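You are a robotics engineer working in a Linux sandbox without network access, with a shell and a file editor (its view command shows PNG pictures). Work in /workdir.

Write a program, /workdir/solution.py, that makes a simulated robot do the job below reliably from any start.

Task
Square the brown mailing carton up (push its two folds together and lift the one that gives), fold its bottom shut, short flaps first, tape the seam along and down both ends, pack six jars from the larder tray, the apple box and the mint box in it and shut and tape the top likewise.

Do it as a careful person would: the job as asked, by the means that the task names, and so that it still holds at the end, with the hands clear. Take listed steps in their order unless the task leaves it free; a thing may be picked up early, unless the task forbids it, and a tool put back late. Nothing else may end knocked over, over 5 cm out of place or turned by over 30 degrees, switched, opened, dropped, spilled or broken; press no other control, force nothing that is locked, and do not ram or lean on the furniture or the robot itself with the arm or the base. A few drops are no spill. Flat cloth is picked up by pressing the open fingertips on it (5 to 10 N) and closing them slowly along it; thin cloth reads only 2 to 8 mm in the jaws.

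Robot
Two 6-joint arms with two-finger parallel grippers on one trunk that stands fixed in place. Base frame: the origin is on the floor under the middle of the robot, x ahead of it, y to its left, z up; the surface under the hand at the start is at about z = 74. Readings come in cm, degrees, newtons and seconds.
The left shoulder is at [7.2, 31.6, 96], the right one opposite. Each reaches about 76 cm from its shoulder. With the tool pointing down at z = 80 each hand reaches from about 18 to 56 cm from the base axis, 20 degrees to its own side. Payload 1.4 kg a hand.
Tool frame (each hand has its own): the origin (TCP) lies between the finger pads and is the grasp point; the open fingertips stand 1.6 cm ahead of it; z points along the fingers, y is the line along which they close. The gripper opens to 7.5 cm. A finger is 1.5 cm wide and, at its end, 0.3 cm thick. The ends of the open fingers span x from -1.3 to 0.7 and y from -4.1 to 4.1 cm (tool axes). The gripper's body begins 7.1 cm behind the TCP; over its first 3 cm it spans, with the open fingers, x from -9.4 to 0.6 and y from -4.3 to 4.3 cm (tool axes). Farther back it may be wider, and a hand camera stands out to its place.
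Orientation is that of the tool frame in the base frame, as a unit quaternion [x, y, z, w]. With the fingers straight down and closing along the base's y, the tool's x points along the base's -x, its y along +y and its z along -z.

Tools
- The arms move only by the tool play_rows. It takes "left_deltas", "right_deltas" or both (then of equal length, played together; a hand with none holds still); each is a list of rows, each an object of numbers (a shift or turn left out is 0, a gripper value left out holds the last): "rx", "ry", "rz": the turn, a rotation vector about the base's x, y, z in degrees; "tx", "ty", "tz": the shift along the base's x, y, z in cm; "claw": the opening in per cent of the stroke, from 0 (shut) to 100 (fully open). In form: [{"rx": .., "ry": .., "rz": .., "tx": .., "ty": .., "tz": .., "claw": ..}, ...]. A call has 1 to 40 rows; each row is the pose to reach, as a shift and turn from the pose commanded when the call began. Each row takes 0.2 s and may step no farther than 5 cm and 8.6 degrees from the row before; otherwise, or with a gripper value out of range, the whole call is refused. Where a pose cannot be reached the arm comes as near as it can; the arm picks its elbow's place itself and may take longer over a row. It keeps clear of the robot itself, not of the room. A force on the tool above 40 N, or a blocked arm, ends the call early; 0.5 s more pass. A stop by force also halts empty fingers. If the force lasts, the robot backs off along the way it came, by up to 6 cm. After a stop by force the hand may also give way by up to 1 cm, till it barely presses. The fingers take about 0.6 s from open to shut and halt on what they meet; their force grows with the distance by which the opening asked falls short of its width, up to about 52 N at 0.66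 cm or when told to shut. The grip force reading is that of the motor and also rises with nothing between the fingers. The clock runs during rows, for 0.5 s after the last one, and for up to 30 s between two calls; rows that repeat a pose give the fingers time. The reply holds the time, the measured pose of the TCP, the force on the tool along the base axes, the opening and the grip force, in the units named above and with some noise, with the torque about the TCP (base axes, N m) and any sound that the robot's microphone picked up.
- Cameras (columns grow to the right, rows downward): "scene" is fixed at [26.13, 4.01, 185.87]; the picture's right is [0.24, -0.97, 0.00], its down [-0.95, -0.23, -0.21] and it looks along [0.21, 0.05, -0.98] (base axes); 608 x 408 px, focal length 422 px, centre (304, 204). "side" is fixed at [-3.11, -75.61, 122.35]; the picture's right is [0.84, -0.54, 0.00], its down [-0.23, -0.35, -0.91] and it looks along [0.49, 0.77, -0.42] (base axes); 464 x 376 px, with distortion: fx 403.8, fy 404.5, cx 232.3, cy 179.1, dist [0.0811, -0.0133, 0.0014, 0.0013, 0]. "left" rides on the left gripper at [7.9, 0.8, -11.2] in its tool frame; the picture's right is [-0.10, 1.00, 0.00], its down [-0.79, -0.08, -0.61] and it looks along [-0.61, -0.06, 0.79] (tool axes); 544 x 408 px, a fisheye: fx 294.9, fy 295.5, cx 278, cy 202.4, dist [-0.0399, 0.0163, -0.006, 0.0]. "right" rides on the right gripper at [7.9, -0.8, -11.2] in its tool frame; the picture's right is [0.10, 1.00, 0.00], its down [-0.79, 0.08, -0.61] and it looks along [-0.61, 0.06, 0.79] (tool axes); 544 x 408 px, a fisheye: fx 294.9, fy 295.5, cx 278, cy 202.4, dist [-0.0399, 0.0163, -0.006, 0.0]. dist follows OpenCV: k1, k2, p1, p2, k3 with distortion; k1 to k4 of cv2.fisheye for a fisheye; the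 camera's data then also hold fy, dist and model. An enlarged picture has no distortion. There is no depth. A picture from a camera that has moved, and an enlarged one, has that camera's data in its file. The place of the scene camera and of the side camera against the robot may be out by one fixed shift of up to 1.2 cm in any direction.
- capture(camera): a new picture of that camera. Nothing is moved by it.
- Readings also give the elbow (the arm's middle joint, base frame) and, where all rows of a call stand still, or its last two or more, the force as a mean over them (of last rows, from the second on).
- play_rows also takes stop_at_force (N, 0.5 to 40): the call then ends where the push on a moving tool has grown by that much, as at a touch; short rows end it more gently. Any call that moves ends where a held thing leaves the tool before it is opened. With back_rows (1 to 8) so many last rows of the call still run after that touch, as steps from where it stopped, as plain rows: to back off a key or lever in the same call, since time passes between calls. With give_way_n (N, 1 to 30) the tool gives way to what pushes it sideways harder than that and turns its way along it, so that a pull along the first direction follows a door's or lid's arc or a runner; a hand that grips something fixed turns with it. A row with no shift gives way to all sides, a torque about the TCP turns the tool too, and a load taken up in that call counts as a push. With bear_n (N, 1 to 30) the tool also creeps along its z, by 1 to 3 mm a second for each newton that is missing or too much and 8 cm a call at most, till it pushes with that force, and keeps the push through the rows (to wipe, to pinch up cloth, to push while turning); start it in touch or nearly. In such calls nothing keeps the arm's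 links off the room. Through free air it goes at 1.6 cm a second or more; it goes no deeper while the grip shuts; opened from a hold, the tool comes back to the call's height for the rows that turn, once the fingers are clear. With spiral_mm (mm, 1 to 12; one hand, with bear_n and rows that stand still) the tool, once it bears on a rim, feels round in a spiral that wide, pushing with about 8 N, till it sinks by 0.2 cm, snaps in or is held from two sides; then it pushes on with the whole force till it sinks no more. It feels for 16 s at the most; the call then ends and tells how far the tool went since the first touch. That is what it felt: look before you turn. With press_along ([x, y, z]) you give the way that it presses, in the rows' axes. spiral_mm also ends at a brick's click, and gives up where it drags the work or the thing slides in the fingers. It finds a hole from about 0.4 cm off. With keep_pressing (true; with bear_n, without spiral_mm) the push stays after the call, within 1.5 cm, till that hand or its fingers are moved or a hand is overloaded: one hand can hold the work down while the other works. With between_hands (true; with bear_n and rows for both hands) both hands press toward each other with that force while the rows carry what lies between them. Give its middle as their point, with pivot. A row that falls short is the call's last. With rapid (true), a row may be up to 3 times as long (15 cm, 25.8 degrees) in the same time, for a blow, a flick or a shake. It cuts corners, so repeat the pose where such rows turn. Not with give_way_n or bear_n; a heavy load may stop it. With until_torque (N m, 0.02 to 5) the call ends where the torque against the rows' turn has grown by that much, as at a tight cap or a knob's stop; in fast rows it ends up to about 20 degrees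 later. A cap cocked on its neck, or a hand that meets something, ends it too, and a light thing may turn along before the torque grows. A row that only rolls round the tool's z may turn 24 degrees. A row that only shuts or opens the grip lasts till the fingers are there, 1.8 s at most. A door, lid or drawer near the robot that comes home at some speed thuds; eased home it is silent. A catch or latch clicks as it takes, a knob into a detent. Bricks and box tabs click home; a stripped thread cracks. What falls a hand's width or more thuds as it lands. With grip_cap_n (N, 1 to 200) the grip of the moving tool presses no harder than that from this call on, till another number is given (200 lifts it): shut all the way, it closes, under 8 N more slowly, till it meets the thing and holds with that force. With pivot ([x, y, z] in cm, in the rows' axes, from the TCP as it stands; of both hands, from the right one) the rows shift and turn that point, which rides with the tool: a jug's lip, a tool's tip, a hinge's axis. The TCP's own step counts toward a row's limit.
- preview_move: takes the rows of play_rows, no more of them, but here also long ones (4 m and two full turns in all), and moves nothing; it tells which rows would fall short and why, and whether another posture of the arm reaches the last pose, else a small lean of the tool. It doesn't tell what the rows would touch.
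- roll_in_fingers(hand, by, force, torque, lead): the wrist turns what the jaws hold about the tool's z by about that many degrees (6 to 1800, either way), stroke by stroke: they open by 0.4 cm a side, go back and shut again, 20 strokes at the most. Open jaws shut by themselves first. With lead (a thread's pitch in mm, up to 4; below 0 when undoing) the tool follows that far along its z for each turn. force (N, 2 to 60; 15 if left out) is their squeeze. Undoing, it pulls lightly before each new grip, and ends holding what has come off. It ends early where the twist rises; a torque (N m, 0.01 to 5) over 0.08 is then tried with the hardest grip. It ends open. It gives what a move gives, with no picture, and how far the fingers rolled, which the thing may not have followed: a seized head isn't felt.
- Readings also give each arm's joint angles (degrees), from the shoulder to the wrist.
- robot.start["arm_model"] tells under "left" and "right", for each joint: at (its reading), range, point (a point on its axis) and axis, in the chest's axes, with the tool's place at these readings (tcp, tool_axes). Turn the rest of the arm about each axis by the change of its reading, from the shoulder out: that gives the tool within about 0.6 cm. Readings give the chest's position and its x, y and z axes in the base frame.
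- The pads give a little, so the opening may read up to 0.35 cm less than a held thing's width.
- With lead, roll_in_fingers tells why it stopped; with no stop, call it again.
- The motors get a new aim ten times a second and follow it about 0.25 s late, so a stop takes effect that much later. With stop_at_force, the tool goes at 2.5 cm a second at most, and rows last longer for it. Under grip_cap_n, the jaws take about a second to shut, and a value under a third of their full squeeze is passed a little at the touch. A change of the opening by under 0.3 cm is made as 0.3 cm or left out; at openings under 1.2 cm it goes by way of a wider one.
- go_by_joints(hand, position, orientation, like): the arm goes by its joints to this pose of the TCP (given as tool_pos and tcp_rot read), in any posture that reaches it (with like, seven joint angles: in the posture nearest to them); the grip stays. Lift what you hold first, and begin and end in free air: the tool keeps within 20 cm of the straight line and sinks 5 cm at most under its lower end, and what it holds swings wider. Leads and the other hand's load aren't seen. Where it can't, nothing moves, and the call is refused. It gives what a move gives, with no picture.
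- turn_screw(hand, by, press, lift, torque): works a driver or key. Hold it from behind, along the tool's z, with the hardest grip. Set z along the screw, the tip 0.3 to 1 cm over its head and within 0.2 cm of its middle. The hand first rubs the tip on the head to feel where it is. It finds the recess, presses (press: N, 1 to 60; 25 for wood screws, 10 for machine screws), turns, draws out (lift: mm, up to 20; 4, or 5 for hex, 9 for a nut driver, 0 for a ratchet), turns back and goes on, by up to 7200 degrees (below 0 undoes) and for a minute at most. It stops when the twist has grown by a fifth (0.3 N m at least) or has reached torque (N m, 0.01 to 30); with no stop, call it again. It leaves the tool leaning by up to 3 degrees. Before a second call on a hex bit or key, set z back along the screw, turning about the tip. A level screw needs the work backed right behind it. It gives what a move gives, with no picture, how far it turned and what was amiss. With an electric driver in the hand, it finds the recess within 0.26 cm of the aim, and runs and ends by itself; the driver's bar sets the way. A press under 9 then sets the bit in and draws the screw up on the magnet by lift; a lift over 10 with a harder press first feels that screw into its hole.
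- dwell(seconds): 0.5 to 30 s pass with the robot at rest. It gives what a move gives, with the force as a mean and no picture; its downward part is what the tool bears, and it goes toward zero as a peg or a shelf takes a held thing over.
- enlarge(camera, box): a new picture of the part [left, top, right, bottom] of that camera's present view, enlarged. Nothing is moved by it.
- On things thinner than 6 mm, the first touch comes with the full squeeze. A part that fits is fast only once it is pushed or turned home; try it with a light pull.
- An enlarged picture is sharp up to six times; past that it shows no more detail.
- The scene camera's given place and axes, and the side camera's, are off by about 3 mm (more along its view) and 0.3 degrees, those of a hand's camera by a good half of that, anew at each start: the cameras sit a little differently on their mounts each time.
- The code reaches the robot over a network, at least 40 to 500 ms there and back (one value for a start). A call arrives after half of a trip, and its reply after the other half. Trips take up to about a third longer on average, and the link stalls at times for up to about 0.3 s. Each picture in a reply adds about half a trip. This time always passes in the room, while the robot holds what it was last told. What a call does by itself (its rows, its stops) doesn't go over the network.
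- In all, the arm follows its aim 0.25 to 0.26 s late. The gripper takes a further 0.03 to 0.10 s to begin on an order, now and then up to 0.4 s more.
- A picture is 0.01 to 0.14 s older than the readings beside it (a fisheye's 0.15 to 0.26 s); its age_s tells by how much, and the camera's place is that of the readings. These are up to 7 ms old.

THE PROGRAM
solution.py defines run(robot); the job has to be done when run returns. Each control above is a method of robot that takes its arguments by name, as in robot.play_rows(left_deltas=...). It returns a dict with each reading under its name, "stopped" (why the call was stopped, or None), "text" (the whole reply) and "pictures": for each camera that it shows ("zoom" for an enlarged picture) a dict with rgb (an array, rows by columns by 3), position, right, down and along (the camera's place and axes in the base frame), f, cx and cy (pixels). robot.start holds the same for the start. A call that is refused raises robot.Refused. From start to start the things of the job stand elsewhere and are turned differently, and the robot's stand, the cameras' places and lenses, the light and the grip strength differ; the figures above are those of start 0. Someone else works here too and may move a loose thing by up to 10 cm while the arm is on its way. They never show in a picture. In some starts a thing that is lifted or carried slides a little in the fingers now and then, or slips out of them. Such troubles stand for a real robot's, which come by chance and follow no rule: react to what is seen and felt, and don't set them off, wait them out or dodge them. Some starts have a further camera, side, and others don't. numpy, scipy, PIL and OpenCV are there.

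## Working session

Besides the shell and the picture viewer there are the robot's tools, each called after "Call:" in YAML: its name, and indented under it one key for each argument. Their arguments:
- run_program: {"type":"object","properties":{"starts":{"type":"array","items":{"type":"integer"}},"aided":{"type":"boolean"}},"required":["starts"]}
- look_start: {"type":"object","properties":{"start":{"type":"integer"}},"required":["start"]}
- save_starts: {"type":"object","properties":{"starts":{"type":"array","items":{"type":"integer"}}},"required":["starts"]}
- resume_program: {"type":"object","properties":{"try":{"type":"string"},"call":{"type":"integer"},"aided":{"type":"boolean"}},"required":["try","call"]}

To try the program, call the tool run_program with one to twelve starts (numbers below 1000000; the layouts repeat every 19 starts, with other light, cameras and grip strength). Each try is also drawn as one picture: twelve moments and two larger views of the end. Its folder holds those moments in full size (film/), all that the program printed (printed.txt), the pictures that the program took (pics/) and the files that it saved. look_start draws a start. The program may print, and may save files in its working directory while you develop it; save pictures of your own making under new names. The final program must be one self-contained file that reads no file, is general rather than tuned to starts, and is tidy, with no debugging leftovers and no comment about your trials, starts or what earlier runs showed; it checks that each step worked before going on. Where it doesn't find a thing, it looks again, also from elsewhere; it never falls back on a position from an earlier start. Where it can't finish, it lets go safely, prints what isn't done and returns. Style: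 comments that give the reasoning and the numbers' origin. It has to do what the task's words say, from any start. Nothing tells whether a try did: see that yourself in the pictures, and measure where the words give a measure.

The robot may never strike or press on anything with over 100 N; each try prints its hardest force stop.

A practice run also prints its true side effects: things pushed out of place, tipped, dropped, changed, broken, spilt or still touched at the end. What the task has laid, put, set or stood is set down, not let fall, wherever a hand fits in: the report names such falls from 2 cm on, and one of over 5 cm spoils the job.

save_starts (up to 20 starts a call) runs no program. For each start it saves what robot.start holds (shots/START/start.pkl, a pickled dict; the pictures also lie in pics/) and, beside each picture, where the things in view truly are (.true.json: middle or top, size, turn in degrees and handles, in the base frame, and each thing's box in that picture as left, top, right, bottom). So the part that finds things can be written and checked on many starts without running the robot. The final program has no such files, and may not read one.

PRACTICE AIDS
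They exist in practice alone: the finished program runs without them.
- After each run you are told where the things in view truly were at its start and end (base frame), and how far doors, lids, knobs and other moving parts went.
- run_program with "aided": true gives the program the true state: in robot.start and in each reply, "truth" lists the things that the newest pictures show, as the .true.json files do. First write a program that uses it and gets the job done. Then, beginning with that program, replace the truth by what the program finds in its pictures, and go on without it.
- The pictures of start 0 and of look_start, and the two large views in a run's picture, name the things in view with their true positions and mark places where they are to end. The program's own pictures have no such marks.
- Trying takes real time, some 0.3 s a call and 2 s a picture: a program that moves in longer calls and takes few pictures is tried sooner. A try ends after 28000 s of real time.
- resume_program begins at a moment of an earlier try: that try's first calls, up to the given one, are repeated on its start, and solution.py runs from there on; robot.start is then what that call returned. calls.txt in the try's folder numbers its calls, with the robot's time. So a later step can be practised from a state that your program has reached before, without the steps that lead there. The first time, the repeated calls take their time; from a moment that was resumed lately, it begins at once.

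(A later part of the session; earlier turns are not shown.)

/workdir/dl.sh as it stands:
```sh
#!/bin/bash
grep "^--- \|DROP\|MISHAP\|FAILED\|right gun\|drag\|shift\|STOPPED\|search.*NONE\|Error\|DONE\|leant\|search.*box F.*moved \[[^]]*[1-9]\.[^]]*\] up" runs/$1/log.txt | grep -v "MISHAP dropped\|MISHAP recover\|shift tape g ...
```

View /workdir/runs/084_start229/film.png

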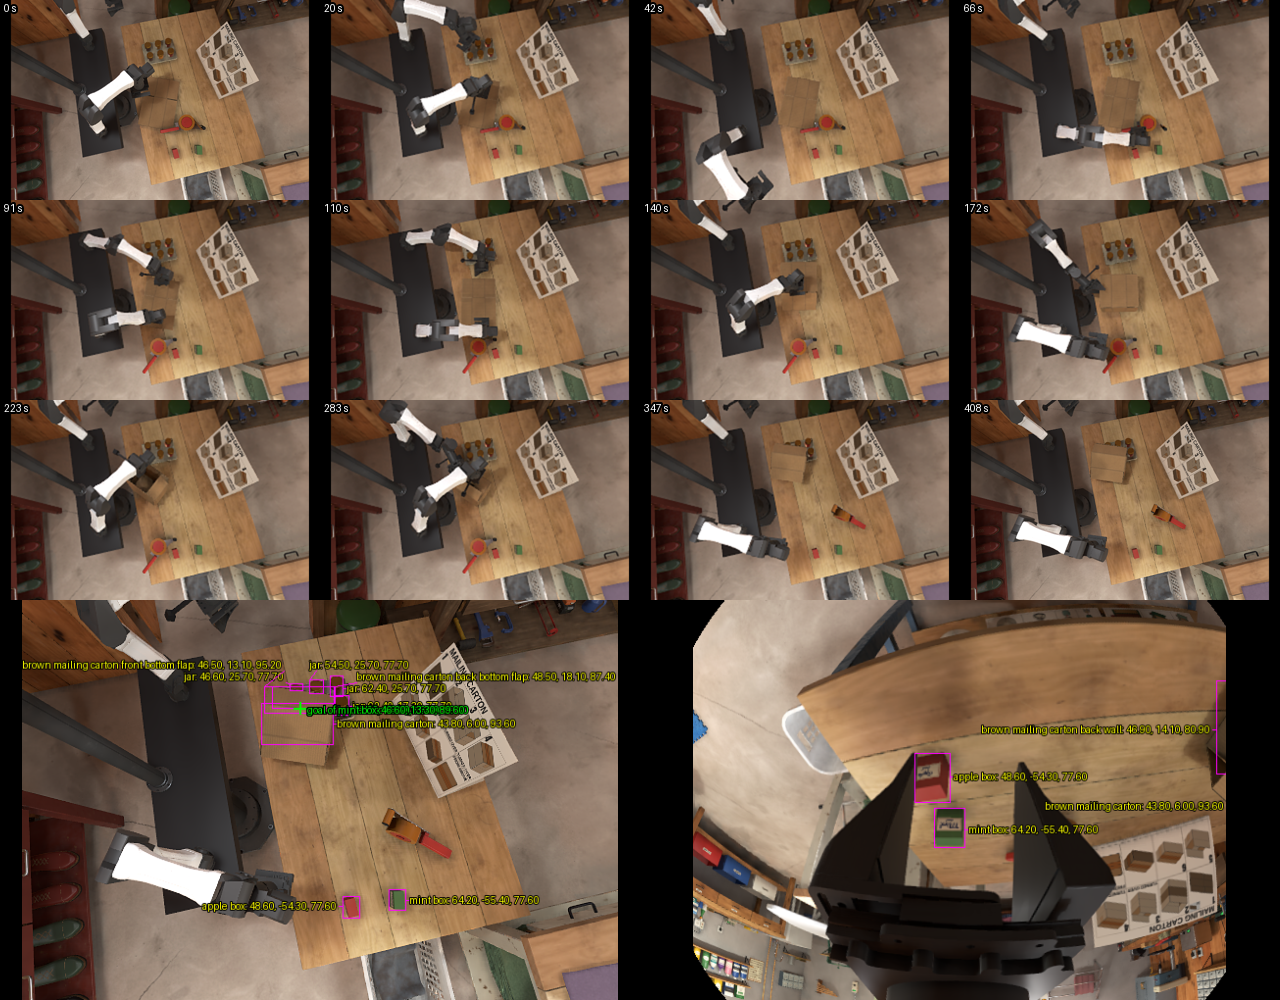

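```bash
cd /workdir && cat ar.py selfc.py | head -50; grep -H "held thing left" runs/0[6-8]*/log.txt | sed 's/play_rows STOPPED: stopped in//; s/the held thing left.*//' | cut -c6-80 | tail -40; grep -n "class Carton" -A62 src/e_world.py
```

```text
# ar.py RUN lo hi side [thing]: arm states per call with the truth of a thing
exec(open('off.py').read())
import sys
run,lo,hi,side=sys.argv[1],int(sys.argv[2]),int(sys.argv[3]),sys.argv[4]; name=sys.argv[5] if len(sys.argv)>5 else 'red tape gun'
with open('runs/%s/states.pkl'%run,'rb') as f:
    while True:
        try: n,arms,T=pickle.load(f)
        except EOFError: break
        if lo<=n<=hi:
            a=_live(arms)[side]; t=[x for x in T if x['name']==name]
            print(n,'at',a.at.p.round(1),'err',(a.at.p-a.aim.p).round(1),'z',a.at.R[:,2].round(2),'x',a.at.R[:,0].round(1),'F',a.force.round(0),'gap %.1f'%a.gap,[(x['centre'],round(x['yaw']),x.get('tilt')) for x in t[:1]])
exec(open('off.py').read())
import sys
def states(run):
    out={}
    with open('runs/%s/states.pkl'%run,'rb') as f:
        while True:
            try: n,arms,T=pickle.load(f)
            except EOFError: break
            out[n]=(arms,T)
    return out
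def loadjob(run,k):
    class R: start={}
    return begin(R(),run,str(k))
if __name__=='__main__':
  for run in ('077_start208','077_start214','077_start209'):
    job=loadjob(run,3); rig=job.rig
    slant,m=job.slant_for(job.carton,job.standing); print(run,'slant',slant,m)
    hold=flap_hold(job.carton.height,slant,18); goal=job.carton.pose@hold.shifted(-5*hold.R[:,2])
    def play(tracks,**o):
        for i,(p,c,f) in enumerate(tracks['left']):
            q=rig.left.joints_for(p,f); hand=placed(p,hand_shape(7.5))
            sh,el,pi,ce,_=arm_frames('left',q)
            up=Balls(chain(sh,el,3.6)).distance(hand); ft=Balls(chain((6,30,84),(6,30,96),4)).distance(hand)
            fo=Balls(chain(el,pi,3.5)).distance(hand[hand_shape(7.5)[:,0]>2])
            print(i+1,p.p.round(1),q.round(0),'upper %.1f foot %.1f fore %.1f stand %.1f'%(up,ft,fo,rig.obstacles['stand'].distance(arm_and_hand('left',p,100))), 'other %.1f'%Balls(rig.right.shape()).distance(arm_and_hand('left',p,100)))
    rig.play=play
    rig.travel('left',goal,100)
077_start215/log.txt:  [118]  row 9 (left hand): 
077_start215/log.txt:  [461]  row 21 (right hand): 
077_start216/log.txt:  [125]  row 9 (left hand): 
077_start216/log.txt:  [126]  row 3 (left hand): 
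077_start217/log.txt:  [129]  row 7 (left hand): 
081_start204/log.txt:  [133]  row 9 (left hand): 
081_start204/log.txt:  [434]  row 11 (left hand): 
081_start208/log.txt:  [126]  row 9 (left hand): 
081_start208/log.txt:  [127]  row 3 (left hand): 
081_start214/log.txt:  [143]  row 9 (left hand): 
081_start217/log.txt:  [132]  row 9 (left hand): 
081_start217/log.txt:  [133]  row 2 (left hand): 
081_start217/log.txt:  [391]  row 9 (left hand): 
082_start204/log.txt:  [434]  row 12 (left hand): 
083_start204/log.txt:  [434]  row 11 (left hand): 
084_start218/log.txt:  [131]  row 7 (left hand): 
084_start220/log.txt:  [126]  row 5 (left hand): 
084_start220/log.txt:  [127]  row 2 (left hand): 
084_start220/log.txt:  [401]  row 7 (left hand): 
084_start220/log.txt:  [402]  row 5 (left hand): 
084_start222/log.txt:  [125]  row 7 (left hand): 
084_start222/log.txt:  [126]  row 2 (left hand): 
084_start222/log.txt:  [156]  row 7 (right hand): 
084_start224/log.txt:  [131]  row 9 (left hand): 
084_start224/log.txt:  [132]  row 2 (left hand): 
084_start224/log.txt:  [428]  row 11 (left hand): 
084_start224/log.txt:  [455]  row 17 (right hand): 
084_start225/log.txt:  [125]  row 9 (left hand): 
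084_start225/log.txt:  [151]  row 4 (right hand): 
084_start226/log.txt:  [129]  row 5 (left hand): 
084_start226/log.txt:  [130]  row 2 (left hand): 
084_start226/log.txt:  [131]  row 2 (left hand): 
084_start227/log.txt:  [126]  row 9 (left hand): 
084_start227/log.txt:  [127]  row 2 (left hand): 
084_start228/log.txt:  [125]  row 7 (left hand): 
084_start228/log.txt:  [126]  row 2 (left hand): 
084_start228/log.txt:  [127]  row 3 (left hand): 
084_start229/log.txt:  [130]  row 7 (left hand): 
084_start229/log.txt:  [131]  row 5 (left hand): 
084_start229/log.txt:  [161]  row 7 (right hand): 
150:class Carton:
151-    """The opened carton; skew is the angle by which its walls are out of square."""
152-
153-    def __init__(self, pose, height, angles=(0, 0, 0, 0), skew=0.0, taped=False):
154-        self.pose, self.height, self.angles, self.skew, self.taped = pose, height, list(angles), skew, taped
155-
156-    @property
157-    def lying(self):
158-        return self.pose.R[2, 2] < 0.5
159-
160-    @property
161-    def middle(self):
162-        return self.pose(0, 0, self.height - DEEP / 2)
163-
164-    def changed(self, pose=None, skew=None, flap=None, angle=None):
165-        angles = [angle if k == flap else a for k, a in enumerate(self.angles)]
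166-        return Carton(pose or self.pose, self.height, angles, self.skew if skew is None else skew, self.taped)
167-
168-    def released(self):
169-        """With neither hand nor tape on them, flaps spring back to some 55 degrees; a long one keeps the short ones down."""
170-        angles = [a if k < FIRST and self.angles[FIRST] > 30 else min(a, 55) for k, a in enumerate(self.angles)]
171-        return Carton(self.pose, self.height, angles, self.skew)
172-
173-    def panels(self):
174-        """The four walls and the four flaps, each as its frame (see flap_frame), half width and length."""
175-        sin, cos = level(self.skew)[1::-1]
176-        along, across = WIDE / 2 * sin, WIDE / 2 * (1 - cos)
177-        sheared = [Pose(across * EY).turned(EZ, self.skew, LONG / 2 * FACING[k] + across * EY) for k in (NEAR, FAR)]
178-        sheared += [Pose((along, 2 * across, 0)), Pose((-along, 0, 0))]
179-        walls = [(k, 180, ((WIDE, LONG)[k >= FIRST] + CARD * cos) / 2, self.height - 0.4 * (k < FIRST)) for k in range(4)]
180-        flaps = [(k, a, (7.2, LONG / 2)[k >= FIRST], HINGE_TO_EDGE) for k, a in enumerate(self.angles)]
181-        return [(self.pose @ sheared[k] @ flap_frame(k, self.height, a), half, length) for k, a, half, length in walls + flaps]
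182-
183-    def distance(self, balls):
184-        return min(Block(frame @ Pose((0, 0, length / 2)), (CARD, 2 * half, length)).distance(balls) for frame, half, length in self.panels())
185-
186-
187-# Squaring, in the flat carton's frame. The lower long wall stays on the bench; the short wall to its right swings up.
188-LEFT_STOP, RIGHT_LIFT = vec(-0.3, -0.3, 1.6), vec(-0.3, -STROKE / 2, 1.6)
189-SWING_Y = FLAT_LONG / 2 - LONG
190-FLAT = 2        # degrees at which the short walls of the flat carton stand
191-# Seen from above, the upper wall hides the others unless they are some 15 degrees out of square.
192-LYING_SKEWS = (0, *range(-88, -15, 2))
193-
194-
195-def drag(side):
196-    """Shut fingertips on top of the flat carton; leaning, they reach further."""
197-    return tip_at(vec(-2, 11 * hand_sign(side), 1.0), down(0, 20, -30 * hand_sign(side)))
198-
199-
200-def left_stop(apart=0.0, rise=0.0):
201-    """The shut left fingers stand on the bench at the left fold, leaning out so that the wall can rise past them."""
202-    return tip_at(vec(-2, FLAT_LONG / 2 + apart, 0.33 + rise), rot(EX, -30) @ down(), LEFT_STOP)
203-
204-
205-def right_lift(angle, apart=0.0, rise=0.0):
206-    """The outer right finger's inner face on the right fold, with the short wall raised to this angle."""
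207-    fold = vec(-2, SWING_Y, 0.23 + rise) + rot(EX, -angle) @ vec(0, -WIDE, 0) - apart * EY
208-    return tip_at(fold, rot(EX, 14 + angle / 6) @ down(), RIGHT_LIFT)
209-
210-
211-def right_straddle(angle, lean=12, drop=1.45):
212-    """The right hand astride the upper right corner: one finger beside the short wall, the other on top of the carton."""
```

View /workdir/runs/084_start222/film.png

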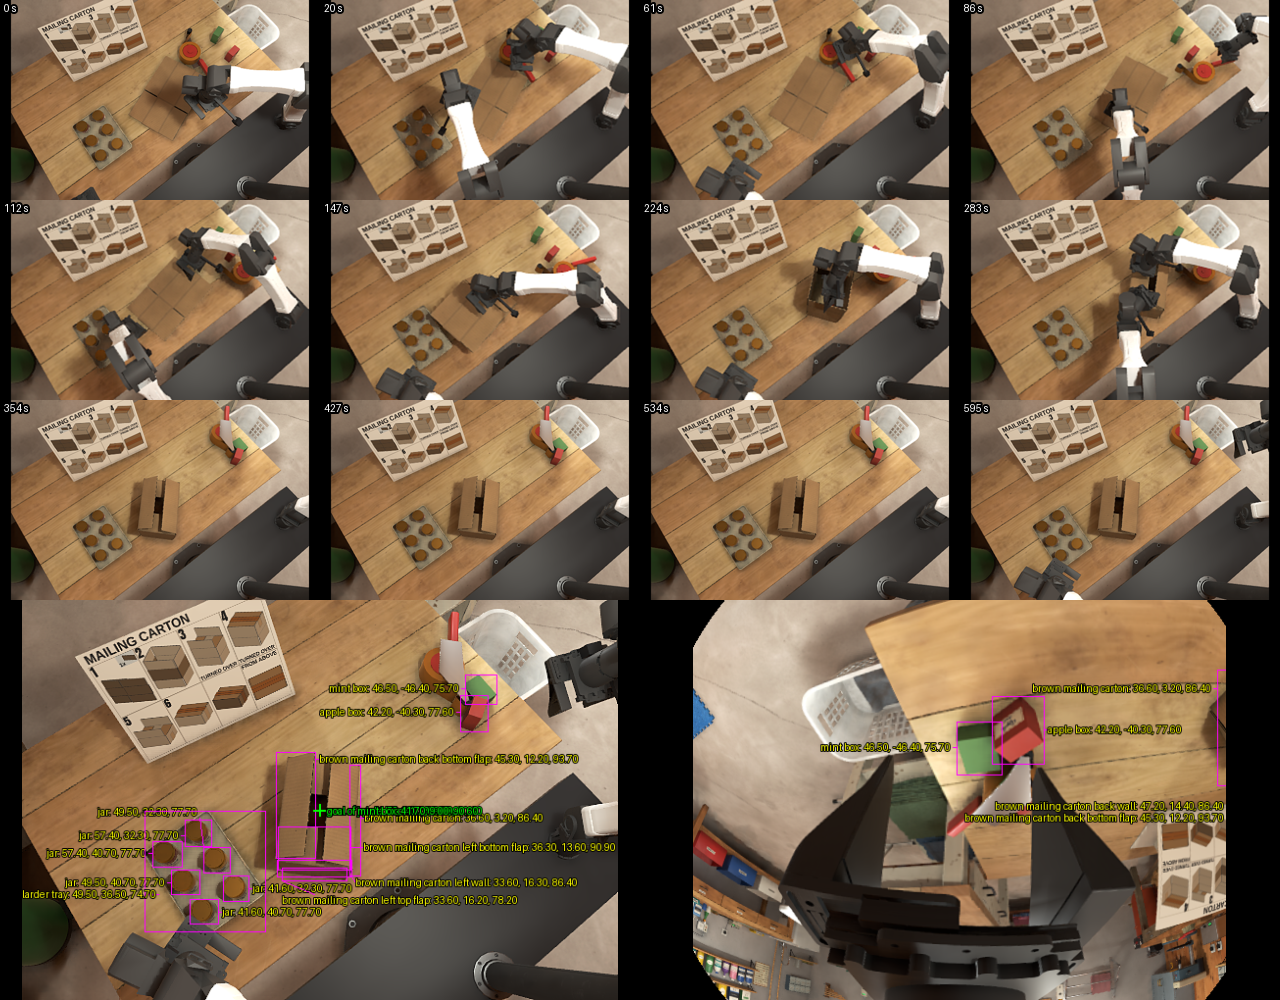

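```bash
cd /workdir; for r in runs/073* runs/077* runs/084*; do echo -n "${r:5} "; grep -B1 -m1 " hub " $r/log.txt | head -1 | sed 's/.*at (//; s/).*//' | tr '\n' ' '; grep -c "slipped out" $r/log.txt; done | paste - - -; grep -H "slipped out" runs/0[5-8]*/log.txt | cut -c6-60; OMP_NUM_THREADS=1 python3 ar.py 084_start222 152 163 right | cut -c1-150;  OMP_NUM_THREADS=1 python3 ar.py 084_start222 155 163 left | cut -c1-120
```

```text
073_start200 42.0 -6.5 131 0	073_start201 42.1 -6.5 131 0	073_start202 39.5 -8.2 126 0
073_start203 43.3 -6.1 129 0	073_start204 41.7 -8.9 125 0	073_start205 42.2 -6.6 132 0
073_start206 42.1 -7.0 133 0	073_start207 42.7 -6.8 135 0	077_start208 0
077_start209 41.7 -5.5 133 0	077_start210 42.4 -6.8 132 1	077_start211 42.6 -7.0 132 0
077_start212 41.6 -7.9 133 0	077_start213 41.7 -6.9 133 0	077_start214 1
077_start215 40.2 -7.4 128 1	077_start216 42.0 -6.0 131 0	077_start217 42.4 -7.1 127 0
084_start218 45.8 -12.0 132 0	084_start219 42.4 -6.6 128 0	084_start220 43.0 -6.5 130 0
084_start221 40.7 -6.2 131 0	084_start222 42.2 -7.3 134 1	084_start223 40.4 -8.8 126 0
084_start224 42.4 -7.3 133 1	084_start225 44.9 13.8 121 1	084_start226 42.8 -8.7 138 0
084_start227 40.4 -8.2 126 0	084_start228 41.8 -6.9 135 0	084_start229 42.5 -7.9 134 1
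064_start43/log.txt:[354] 693s MISHAP a thing slipped o
064_start65/log.txt:[250] 554s MISHAP a thing slipped o
064_start65/log.txt:[251] 556s MISHAP a thing slipped o
064_start65/log.txt:[252] 557s MISHAP a thing slipped o
064_start65/log.txt:[253] 558s MISHAP a thing slipped o
064_start65/log.txt:[254] 560s MISHAP a thing slipped o
064_start65/log.txt:FAILED 10 pack jar 3 a thing slippe
064_start65/log.txt:[257] 562s MISHAP a thing slipped o
064_start65/log.txt:[258] 564s MISHAP a thing slipped o
064_start65/log.txt:[259] 566s MISHAP a thing slipped o
065_start42/log.txt:[275] 581s MISHAP a thing slipped o
065_start43/log.txt:[557] 1132s MISHAP a thing slipped 
065_start43/log.txt:FAILED 17 tape the top a thing slip
065_start58/log.txt:[516] 1257s MISHAP a thing slipped 
065_start60/log.txt:[299] 617s MISHAP a thing slipped o
065_start61/log.txt:[166] 316s MISHAP a thing slipped o
065_start68/log.txt:[467] 1066s MISHAP a thing slipped 
066_start61/log.txt:[166] 316s MISHAP a thing slipped o
068_start42/log.txt:MISHAP a thing slipped out of the r
077_start210/log.txt:[331] 686s MISHAP a thing slipped 
077_start214/log.txt:[130] 297s MISHAP a thing slipped 
077_start215/log.txt:[461] 1006s MISHAP a thing slipped
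084_start222/log.txt:[156] 316s MISHAP a thing slipped 
084_start224/log.txt:[455] 956s MISHAP a thing slipped 
084_start225/log.txt:[151] 322s MISHAP a thing slipped 
084_start229/log.txt:[161] 314s MISHAP a thing slipped 
152 at [ 33.6 -43.9  83.1] err [ 0.2  0.1 -0.1] z [ 0.  0. -1.] x [0.3 0.9 0. ] F [-0.  1. -6.] gap 2.2 []
153 at [ 61.8 -25.5  98.4] err [ 0.  -0.   0.6] z [0.71 0.7  0.01] x [-0.2  0.2 -1. ] F [-2.  1. -4.] gap 2.2 []
154 at [ 61.8 -25.5  98.4] err [ 0.  -0.   0.6] z [0.71 0.7  0.01] x [-0.2  0.2 -1. ] F [-2.  1. -4.] gap 2.2 []
155 at [ 61.8 -25.5  98.4] err [ 0.  -0.   0.6] z [0.71 0.7  0.01] x [-0.2  0.2 -1. ] F [-2.  1. -4.] gap 2.2 []
156 at [ 56.9 -21.4 105.3] err [ 0.4 -0.1  1.2] z [0.72 0.69 0.04] x [-0.1  0.1 -1. ] F [ 1. -0.  0.] gap 0.0 []
157 at [ 56.9 -21.4 105.3] err [ 0. -0.  0.] z [0.72 0.69 0.04] x [-0.1  0.1 -1. ] F [ 0.  0. -0.] gap 0.0 []
158 at [ 56.9 -21.4 107.8] err [ 0.   0.  -0.1] z [0.72 0.69 0.04] x [-0.1  0.1 -1. ] F [-0.  0. -1.] gap 0.0 []
159 at [ 27.2 -41.8 100.1] err [0.2 0.2 0.1] z [ 0.25 -0.09 -0.96] x [-0.9  0.3 -0.3] F [ 2. -0. -0.] gap 0.0 []
160 at [ 27.2 -41.9 100.1] err [0.2 0.1 0.1] z [ 0.25 -0.09 -0.96] x [-0.9  0.3 -0.3] F [-0. -0.  0.] gap 0.0 []
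161 at [ 27.2 -41.9 100.1] err [0.2 0.1 0.1] z [ 0.25 -0.09 -0.96] x [-0.9  0.3 -0.3] F [ 1. -0.  1.] gap 0.0 []
162 at [ 27.2 -41.9 100.1] err [0.2 0.1 0.1] z [ 0.25 -0.09 -0.96] x [-0.9  0.3 -0.3] F [ 1. -0.  1.] gap 0.0 []
163 at [ 27.2 -41.9 100.1] err [0.2 0.1 0.1] z [ 0.25 -0.09 -0.96] x [-0.9  0.3 -0.3] F [ 1. -0.  1.] gap 0.0 []
155 at [37.6 -0.5 92.2] err [ 0.   0.4 -0.4] z [ 0.58 -0.6  -0.55] x [-0.4  0.4 -0.8] F [-0. -0. 26.] gap 4.7 []
156 at [38.5 -1.4 93.9] err [ 0.9 -0.6  1.2] z [ 0.62 -0.63 -0.47] x [-0.3  0.3 -0.9] F [-0.  1.  7.] gap 4.7 []
157 at [38.4 -1.4 93.7] err [-0.1  0.1 -0.1] z [ 0.61 -0.63 -0.48] x [-0.3  0.3 -0.9] F [0. 0. 6.] gap 4.7 []
158 at [38.4 -1.4 93.7] err [-0.1  0.1 -0.1] z [ 0.61 -0.63 -0.48] x [-0.3  0.3 -0.9] F [0. 0. 6.] gap 4.7 []
159 at [38.4 -1.3 93.6] err [-0.1  0.1 -0.2] z [ 0.61 -0.63 -0.48] x [-0.3  0.3 -0.9] F [-1.  1.  5.] gap 4.7 []
160 at [38.4 -1.3 93.6] err [-0.1  0.1 -0.2] z [ 0.61 -0.63 -0.48] x [-0.3  0.3 -0.9] F [0. 0. 6.] gap 4.7 []
161 at [37.6 -0.6 94.5] err [-0.9  0.9 -1.9] z [ 0.59 -0.6  -0.54] x [-0.4  0.4 -0.8] F [0. 0. 2.] gap 4.7 []
162 at [25.1 43.2 96.7] err [-1.9  1.2 -3.3] z [ 0.11  0.03 -0.99] x [-0.9 -0.3 -0.1] F [0. 0. 0.] gap 4.7 []
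163 at [25.5 43.1 97.3] err [-1.5  1.1 -2.7] z [ 0.13  0.04 -0.99] x [-0.9 -0.3 -0.1] F [0. 0. 0.] gap 4.7 []
```

```bash
cd /workdir && sed -n 1,253p src/c_things.py; ls runs/084_start222/pics | sed -n '/1[67][0-9]/p' | tr '\n' ' '; ls runs/084_start222 | tr '\n' ' ' | cut -c1-900
```

```text
# Jars and boxes have their origin in the middle of their top; the gun has it at the front of its handle, x toward the roller.
JAR_RADIUS, JAR_HEIGHT, LID_HEIGHT, TRAY_FLOOR = 2.5, 6.6, 1.3, 0.4
BOX = vec(5.6, 3.4, 7.2)
GUN_Z, HUB, ROLL_RADIUS, ROLLER, ROLLER_RADIUS = 2.9, vec(5.9, 2.5, 0), 5.35, vec(16.45, -3.4, 0), 1.2


def prism(corners, low, high):
    return np.array([(*corner, z) for z in (low, high) for corner in corners])


def drum(middle, radius, low, high):
    return prism(ring(np.zeros(3), radius, 28, 0)[:, :2], low, high) + middle


def brick(low, high):
    return np.array(list(itertools.product(*(np.linspace(a, b, 3) for a, b in zip(low, high)))))


LID_SOLIDS = [drum((0, 0, 0), JAR_RADIUS - 0.1, -LID_HEIGHT, 0)]
JAR_SOLIDS = [drum((0, 0, 0), JAR_RADIUS - 0.1, -JAR_HEIGHT + 0.2, 0)]
BOX_SOLIDS = [brick(BOX * (-0.5, -0.5, -1), BOX * (0.5, 0.5, 0))]
LABEL_SOLIDS = [brick((-2.3, -1.7, -4.5), (2.3, 1.7, -1.6))]
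HANDLE = np.vstack([brick((-13, -1.1, -0.8), (0, 1.1, 0.8)), brick((-13, -0.6, -1.3), (0, 0.6, 1.3))])
GUN_SOLIDS = [drum(HUB, 3.75, 2.4, 2.5), HANDLE]
# The gun from its side plate up: plate, hub, roll, the tape on its way, roller, handle, and the hub's other face.
GUN_PARTS = [("grey", prism([(-1.7, 3.6), (-1.7, -1.5), (16.5, -4.3), (17.2, -3.2), (15, -1), (7.5, 3.6)], -GUN_Z, -2.6)),
             ("red", drum(HUB, 3.75, -2.5, -2.4)), ("gold", drum(HUB, ROLL_RADIUS, -2.4, 2.4)),
             ("gold", prism([(11, 4.3), (15.3, -4), (16.4, -4.6)], -2.4, 2.4)), ("gold", drum(ROLLER, ROLLER_RADIUS, -2.4, 2.4)),
             ("red", HANDLE), ("red", GUN_SOLIDS[0])]


def tints(view):
    """Red over green and green over blue, as logarithms and counted from the colour that the bench has in this camera."""
    c = blur(log_colours(view.rgb), 0.7)
    return c[..., 0] - c[..., 1] - view.wood[0], c[..., 1] - c[..., 2] - view.wood[1]


def wood_tint(colours):
    c = log_colours(colours).reshape(-1, 3)
    return np.median(c[:, :2] - c[:, 1:], axis=0)


def likeness(view, colour):
    """From 0 to 1. Against the wood, grey reads (-0.2, -0.35), green (-0.5, 0.1), lids and tape (0.2, 0.45),
    and red (0.7, -0.25), or as little as (0.15, -0.3) where it mirrors the lamp."""
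    a, b = tints(view)
    margins = {"red": (1.5 * (a - b - 0.35), 1.5 * (a + 0.03)), "green": (1.5 * (-0.25 - a), b + 0.22),
               "gold": (1.3 * (b - 0.2), 0.3 - a + b), "grey": (-0.17 - b, 0.05 - a)}[colour]
    return np.clip(0.5 + 2.5 * np.minimum(*margins), 0, 1)


def colour_image(view, colours, near):
    """The likeness to any of these colours; with "label" among them, gaps as wide as a label (3.3 cm) are filled in."""
    image = np.max([likeness(view, c) for c in colours if c != "label"], axis=0)
    if "label" in colours:
        image = cv2.morphologyEx(image, cv2.MORPH_CLOSE, disc(min(1.9 * cm_in_pixels(view, near), 40)))
    return image


def silhouette(view, balls, grow=0.0):
    """The pixels that these balls cover."""
    mask = np.zeros(view.rgb.shape[:2], np.uint8)
    for ball in balls:
        if (ball[:3] - view.pose.p) @ view.pose.R[:, 2] > 1:
            middle = np.clip(view.pixel(ball[:3]), -4000, 4000).round().astype(int)
            cv2.circle(mask, tuple(map(int, middle)), int((ball[3] + grow) * cm_in_pixels(view, ball[:3])), 1, -1)
    return mask > 0


def uncovered(view, things):
    return ~silhouette(view, np.vstack([np.zeros((0, 4))] + [thing.shape() for thing in things]), 0.4)


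def outline(view, points, n=48):
    """Evenly spread pixels on the outline of a convex solid, with the outward directions."""
    hull = cv2.convexHull(view.pixel(points).astype(np.float32))[:, 0]
    edges = np.roll(hull, -1, 0) - hull
    lengths = np.linalg.norm(edges, axis=1) + 1e-6
    ends = np.cumsum(lengths)
    along = (np.arange(n) + 0.5) / n * ends[-1]
    k = np.searchsorted(ends, along)
    way = edges[k] / lengths[k, None]
    return hull[k] + way * (along - ends[k] + lengths[k])[:, None], way[:, ::-1] * (1, -1)


def cm_in_pixels(view, point):
    return view.f[0] / ((point - view.pose.p) @ view.pose.R[:, 2] if not view.model else np.linalg.norm(point - view.pose.p))


def outline_score(view, image, solids, pose, reach):
    """How much more of a colour lies just inside than just outside the solids' outlines (1 at best).
    What is out of the picture counts only a little against it."""
    px, out = (np.vstack(v) for v in zip(*(outline(view, pose(solid)) for solid in solids)))
    steps = reach * cm_in_pixels(view, pose.p) * vec(-1, -0.6, -0.25, 0.25, 0.6, 1)
    at = px + steps[:, None, None] * out
    values = ndimage.map_coordinates(image, [at[..., 1], at[..., 0]], order=1, cval=np.nan)
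    found = values[:3].mean(0) - values[3:].mean(0)
    return np.nansum(found) / (0.3 * len(found) + 0.7 * np.isfinite(found).sum())


def nudged(pose, v):
    """The pose moved over the bench by v[:2] and turned by v[2] tenths of a radian."""
    return pose.shifted(vec(v[0], v[1], 0)).turned(EZ, 5.73 * v[2]) if len(v) > 2 else pose.shifted(vec(*v, 0))


def climb(score, pose, step, freedoms=3):
    """The best pose near this one, and its score."""
    first = np.vstack([np.zeros(freedoms), step * np.eye(freedoms)])
    best = optimize.minimize(lambda v: -score(nudged(pose, v)), first[0], method="Nelder-Mead",
                             options=dict(initial_simplex=first, xatol=0.04 * step, fatol=1e-3))
    return nudged(pose, best.x), -best.fun


def blobs(view, image, z, middle, half, radius):
    """Places at a height where a colour fills a disc of this radius, the fullest first."""
    res = 0.25
    pts = grid(Pose((*middle[:2], z)), (-half, half), (-half, half), res)
    ahead = (pts - view.pose.p) @ view.pose.R[:, 2] > 1
    flat = pick(image, view.pixel(pts)) * ahead
    kernel = disc(radius / res).astype(np.float32)
    filled = blur(cv2.filter2D(flat, -1, kernel / kernel.sum()), 3)
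    found = []
    while filled.max() > 0.45 and len(found) < 24:
        k = np.unravel_index(filled.argmax(), filled.shape)
        found.append(pts[k])
        filled[np.linalg.norm(pts - pts[k], axis=-1) < max(2 * radius, 3.5)] = 0
    return found


class Rest:
    """One way in which a thing can rest, by its axes and the height of its middle, and what it then looks like.

    parts are (weight, colours, solids); the first one's colours fill a disc of the given radius round the point blob.
    It looks the same after a turn by period degrees (0 if it is round), and is believed from the score least on.
    """

    def __init__(self, R, middle, height, parts, blob, radius, period, least):
        self.pose, self.middle, self.parts, self.blob = tip_at(height * EZ, R, middle), middle, parts, vec(*blob)
        self.radius, self.period, self.least = radius, period, least

    def guesses(self, point, eye):
        if not self.period:
            return [tip_at(point, self.pose.R, self.blob)]
        # A blob may also be of a side, which shows nearer to the camera.
        away = unit(vec(*(point - eye)[:2], 0)) * self.pose(self.blob)[2]
        return [tip_at(point + d * away, rot(EZ, yaw) @ self.pose.R, self.blob) for d in (0, 0.2, 0.4) for yaw in range(0, self.period, 8)]

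    def sightings(self, view, near, half, floor=TABLE, others=(), last=()):
        """(score, pose) wherever a view shows such a thing within half cm of a place, other things aside; the best first.
        At a pose where it was last seen, less of it has to show."""
        shown = uncovered(view, others)
        images = [colour_image(view, colours, near) * shown for _, colours, _ in self.parts]

        def score(reach, pose):
            return sum(w * outline_score(view, image, solids, pose, reach) for (w, _, solids), image in zip(self.parts, images))

        wide, fine, freedoms = functools.partial(score, 1.0), functools.partial(score, 0.35), 3 if self.period else 2
        guesses = [g for point in blobs(view, images[0], floor + self.pose(self.blob)[2], near, half, self.radius)
                   for g in sorted(self.guesses(point, view.pose.p), key=wide)[-3:]]
        fits, kept = [climb(fine, climb(wide, g, 0.7, freedoms)[0], 0.25, freedoms)[::-1] for g in [*guesses, *last]], []
        for found, pose in sorted(fits, key=lambda f: -f[0]):
            least = self.least * (0.7 if any(change(pose, p) < 2 for p in last) else 1)
            if found > least and all(np.linalg.norm(pose(self.middle) - p(self.middle)) > 3 for _, p in kept):
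                kept.append((found, pose))
        return kept


LYING_FLAT = math.cos(math.radians(20))
ON_ROLL = [rot(EY, pitch) @ rot(EX, -90) for pitch in (-20.6, 49.3)]     # with the handle's end down, and with the roller down


class Askew:
    """Any way for the gun to rest other than on its plate: on its roll, on its hub, or leaning on something."""
    COLOURS = ("grey", "red", "gold")
    CORNERS = np.vstack([solid for _, solid in GUN_PARTS])
    period = 360

    def __init__(self, R):
        self.pose = Pose((0, 0, -(self.CORNERS @ R[2]).min()), R)

    def borne_out(self, view, images, pose):
        """Draws the parts over each other: the area (square cm) that has the right colour, less that which has not."""
        parts = GUN_PARTS if pose.inv()(view.pose.p)[2] > 0 else GUN_PARTS[::-1]
        hulls = [cv2.convexHull(np.clip(view.pixel(pose(solid)), 0, images.shape[1::-1]).round().astype(np.int32)) for _, solid in parts]
        left, top, width, height = cv2.boundingRect(np.vstack(hulls))
        seen = images[top:top + height, left:left + width]
        drawn = np.zeros((height, width, 3), np.float32)
        for (colour, _), hull in zip(parts, hulls):
            cv2.fillConvexPoly(drawn, hull - (left, top), [float(c == colour) for c in self.COLOURS])
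        return np.vdot(seen, drawn[:seen.shape[0], :seen.shape[1]]) / cm_in_pixels(view, pose(HUB)) ** 2

    def sightings(self, view, near, half, floor=TABLE, others=(), last=()):
        """As for a Rest. One picture tells no height, so the lowest corner is taken to touch the floor."""
        shown = uncovered(view, others)
        likes = np.dstack([likeness(view, colour) for colour in self.COLOURS]) * shown[..., None]
        # The plate may mirror the wood, and glare on the tape looks grey: neither counts much against a pose.
        grey, red, gold = np.moveaxis(likes, -1, 0)
        images = np.float32(np.dstack([0.8 * grey - 0.1, 2 * red - 1, 2 * np.maximum(gold, 0.25 * grey) - 1]) * shown[..., None])

        def landed(point, R):
            """The gun with its hub seen at this point."""
            sight = point - view.pose.p
            return tip_at(point + sight / sight[2] * (floor - ((self.CORNERS - HUB) @ R[2]).min() - point[2]), R, HUB)

        def score(pose):
            """Even where it leans on something, its hub is hardly higher than on its roll."""
            return self.borne_out(view, images, pose) - 6 * max(pose(HUB)[2] - floor - ROLL_RADIUS - 1, 0)

        def fitted(pose):
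            def moved(v):
                return landed(pose(HUB) + vec(*v[:2], 0), from_rotvec(8 * v[2:]) @ pose.R)
            found = optimize.minimize(lambda v: -score(moved(v)), np.zeros(5), method="Nelder-Mead",
                                      options=dict(initial_simplex=np.eye(6, 5, -1), xatol=0.08, fatol=0.2))
            return moved(found.x)

        turns = [rot(EZ, yaw) @ rot(EY, pitch) @ rot(EX, roll)
                 for yaw in range(0, 360, 15) for pitch in (-25, 0, 25, 50) for roll in range(0, 360, 30)]
        points = [] if last else blobs(view, likes[..., 1:].max(-1), floor + 5, near, half, 3)
        guesses = sorted((landed(point, R) for point in points for R in turns), key=score)[-16:]
        fits = [climb(score, pose, 0.5)[0] for pose in last] + [fitted(fitted(guess)) for guess in guesses]
        if not fits:
            return []
        # Unless something props it up, it stands exactly on its roll.
        pose = max(fits, key=score)
        on_roll = max((climb(score, landed(pose(HUB), rot(EZ, heading(pose.R[:, 0])) @ R), 0.7)[0] for R in ON_ROLL), key=score)
        pose = on_roll if score(on_roll) > 0.85 * score(pose) else pose
        Bench.note(None, "askew", round(score(pose)), pose(HUB).round(1), pose.R[2].round(2))
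        # Seen edge on and with glare on the tape, the gun still makes 40 square cm; no other thing makes more than 10.
        return [(score(pose), pose)] if score(pose) > 25 and pose.R[2, 2] < LYING_FLAT else []


def gun_sits_right(view, gun):
    """Whether the dark ring round the held gun's hub shows where it should; half a centimetre there is one at the roller."""
    dark = np.minimum(cv2.morphologyEx(blur(log_colours(view.rgb.max(-1)), 1.0), cv2.MORPH_BLACKHAT, disc(7)), 0.8)
    circle, shift = ring(vec(5.8, 2.75, 2.17), 3.85, 72, 0)[:, :3], np.zeros(3)
    for half, pitch, soft in ((1.2, 0.15, 4), (0.2, 0.04, 1)):
        shifts = shift + lattice(-half * np.ones(3), half * np.ones(3), pitch)[:, :3]
        scores = pick(blur(dark, soft), view.pixel(gun(circle + shifts[:, None]))).mean(1)
        shift = shifts[scores.argmax()]
    Bench.note(None, "hub", shift, float(scores.max()))
    return scores.max() > 0.28 and np.linalg.norm(shift) < 0.5


def find_bench_edges(bench):
    """The x of the bench's front edge and the y of its right end: the floor is greyer than the wood."""
    wood = tints(bench)[1] > -0.14
    edges = []
    for axis, band in ((0, np.abs(bench.points[..., 1]) < 45), (1, np.abs(bench.points[..., 0] - 55) < 14)):
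        votes = np.where(band & bench.seen, np.where(wood, 1.0, -1.0), 0.0).sum(1 - axis)
        edges.append(np.take(bench.points, np.argmax(np.cumsum(votes)), axis)[0, axis])
    return edges
160_zoom.json 160_zoom.png 167_zoom.json 167_zoom.png 172_zoom.json 172_zoom.png 178_right.json 178_right.png calls.txt ck_0.pkl ck_1.pkl ck_2.pkl ck_3.pkl ck_4.pkl ck_5.pkl film film.png find041.pkl find041.png find148.pkl find148.png find172.pkl find172.png find175.pkl find175.png find177.pkl find177.png find179.pkl find179.png find182.pkl find182.png find184.pkl find184.png find193.pkl find193.png find196.pkl find196.png find198.pkl find198.png find200.pkl find200.png find203.pkl find203.png find205.pkl find205.png find214.pkl find214.png find217.pkl find217.png find219.pkl find219.png find221.pkl find221.png find224.pkl find224.png find226.pkl find226.png find235.pkl find235.png find238.pkl find238.png find240.pkl find240.png find242.pkl find242.png find245.pkl find245.png find247.pkl find247.png find258.pkl find258.png find261.pkl find261.png find263.pkl find263.png find265.pkl find265.png find268.pkl find268.png find270.pkl find270.png find278.pkl find278.png find294.pkl find294.png find29
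```

```bash
cd /workdir && python3 mont.py v.png 2 800 runs/084_start222/find172.png runs/084_start222/find175.png runs/084_start222/find177.png runs/084_start222/pics/172_zoom.png; grep -n "find%\|'find" -B6 -A12 src/dev.py | head -50; sed -n 1,148p src/e_world.py | grep -n "class Gun" -A50
```

```text
217-    n='red tape gun' if isinstance(thing,Gun) else 'jar' if isinstance(thing,Jar) else thing.name
218-    return min(truth(n),key=lambda t:np.linalg.norm(t['centre']+job.off-near),default=None)
219-_search=Bench.search
220-def _search2(self,thing,view,near,half,fallen=False):
221-    r=_search(self,thing,view,near,half,fallen); mid=vec(2.33,1.62,0) if isinstance(thing,Gun) else thing.middle
222-    t=tthing(self,thing,(r or thing.pose)(mid)) if AIDED[0] else None
223:    dump('find%03d'%NCALL[0],view,name=thing.name,near=near,half=half,things=self.things,true=t,off=self.off,corner=self.corner)
224-    _note(self,'search',thing.name,'F'*fallen,view.model or 'scene','NONE' if r is None else 'moved %s up %s'%((r(mid)-thing.pose(mid))[:2].round(1),r.R[2].round(1)),'' if t is None else '| true %s yaw %.0f tilt %s'%(np.round(t['centre']+self.off,1),t['yaw'],t.get('tilt'))+('' if r is None else ' err %s'%(r(mid)-t['centre']-self.off).round(1)))
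225-    return r
226-Bench.search=_search2
227-_fhg=gun_sits_right
228-def gun_sits_right(view,gun):
229-    dump('held%03d'%NCALL[0],view,gun=gun); return _fhg(view,gun)
230-_pack=Job.pack
231-def _pack2(self,side,names,slot):
232-    _pack(self,side,names,slot)
233-    if DRY or not AIDED[0]: return
234-    P=self.carton.pose; o=[(np.linalg.norm(P.inv()(t['centre']+self.off)[:2]-slot[:2]),P.inv()(t['centre']+self.off),t) for t in Rig.truth if t['name'] in ('jar',*BOXES)]
235-    if o: d,p,t=min(o,key=lambda e:e[0]); _note(self,'   true place off',p[:2]-slot[:2],'z',p[2],'tilt',t.get('tilt'))
86:class Gun(Thing):
87-    weight, middle, slack = 3.7, vec(4, 1.5, 0), 4.3
88-    balls = np.vstack([ring(HUB + z * EZ, 4.0, 14, 1.35) for z in (-1.5, 1.3)] + [
89-        chain((-12, 0, 0), (0, 0, 0), 1.3), chain(ROLLER - 1.7 * EZ, ROLLER + 1.7 * EZ, ROLLER_RADIUS),
90-        chain((15.5, 0, -2), (15.5, 0, 2), 0.9), chain((16, -3, -2.2), (1, -2, -2.2), 0.7),
91-        chain((15.5, 0, -2.2), (9, 2, -2.2), 0.7), chain((-1, -0.8, -2.2), (-1, 3, -2.2), 0.7)])
92-    rests = [Rest(UPRIGHT, middle, GUN_Z, [(1, ("red",), GUN_SOLIDS)], HUB + 2.5 * EZ, 3.3, 360, 0.42),
93-             Askew(ON_ROLL[0])]
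94-
95-    @property
96-    def rest(self):
97-        return self.rests[int(self.pose.R[2, 2] < LYING_FLAT)]
98-
99-    def jaws(self, grip):
100-        return 5.2 if grip.p[0] > 0 else 2.2
101-
102-    def grips(self):
103-        """A fallen gun is taken across its roll and plate, or by its handle from any side."""
104-        if self.rest is self.rests[0]:
105-            return HANDLE_GRIPS
106-        grips = [Pose(HUB + 3.7 * level(np.clip(way, -150, -60)) - 0.2 * EZ, tool_axes(-level(way), level(way + camera)))
107-                 for way in sorted(range(-180, 30, 15), key=lambda w: abs(w + 90)) for camera in (90, -90)]
108-        grips += [Pose((x, 0, 0), rot(EX, face + roll) @ down(yaw, lean)) @ Pose(0.5 * EZ)
109-                  for roll in (0, 20, -20) for x in (-3.6, -6) for face in (0, 90, 180, 270)
110-                  for yaw, lean in ((0, 25), (0, 45), (0, 10), (180, 0), (180, 25), (180, -25))]
111-        return [g for g in grips if (self.pose @ g).R[2, 2] < -0.3 and all(
112-            self.distance(placed(backed_off(self.pose @ g, back), hand_shape(min(self.jaws(g) + 3, STROKE)))) > gap
113-            for back, gap in ((0, 0.5), (3, 0.5), (HOVER, 2)))]
114-
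115-
116-# Only with the camera over the roll can the arm reach all the poses of taping; where the gun lies at first,
117-# it can only be reached with the camera toward the handle's end.
118-TAPE_GRIP = Pose((-1.6, 0, -0.7), down(180))
119-HANDLE_GRIPS = [Pose((-3.4, 0, z), rot(EX, roll) @ down(0, lean)) for roll in (0, 20, -20) for z in (-0.7, 0.2)
120-                for lean in (25, 12, 38, 50)] + [TAPE_GRIP] + [Pose((-3.4, 0, -0.7), down(180, lean)) for lean in (15, 30)]
121-
122-
123-def tilted(gun, angle):
124-    """The gun that lies flat at this pose, raised over the rim of its roll and the end of its handle."""
125-    rim = HUB + ROLL_RADIUS * level(110.6) - GUN_Z * EZ
126-    return gun @ Pose(-0.5 * EZ * (angle > 0)).turned(level(20.6), -angle, rim)
127-
128-
129-# The carton's frame lies under its middle, z toward the flaps that are worked on, x toward the left arm.
130-# The flaps are named by the way they face; FIRST and SECOND are the long ones in the order of folding.
131-NEAR, FAR, FIRST, SECOND = range(4)
132-FACING = (EX, -EX, -EY, EY)
133-HALF_LONG, HALF_WIDE, HINGE_TO_EDGE = (LONG + CARD) / 2, (WIDE + CARD) / 2, 7.6
134-# Height of the long flaps' hinges with the carton on its open flaps, and on its shut bottom; the short ones' lie 0.4 lower.
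135-ON_FLAPS, ON_BOTTOM, FLOOR = 17.2, 9.8, 0.75
136-
```

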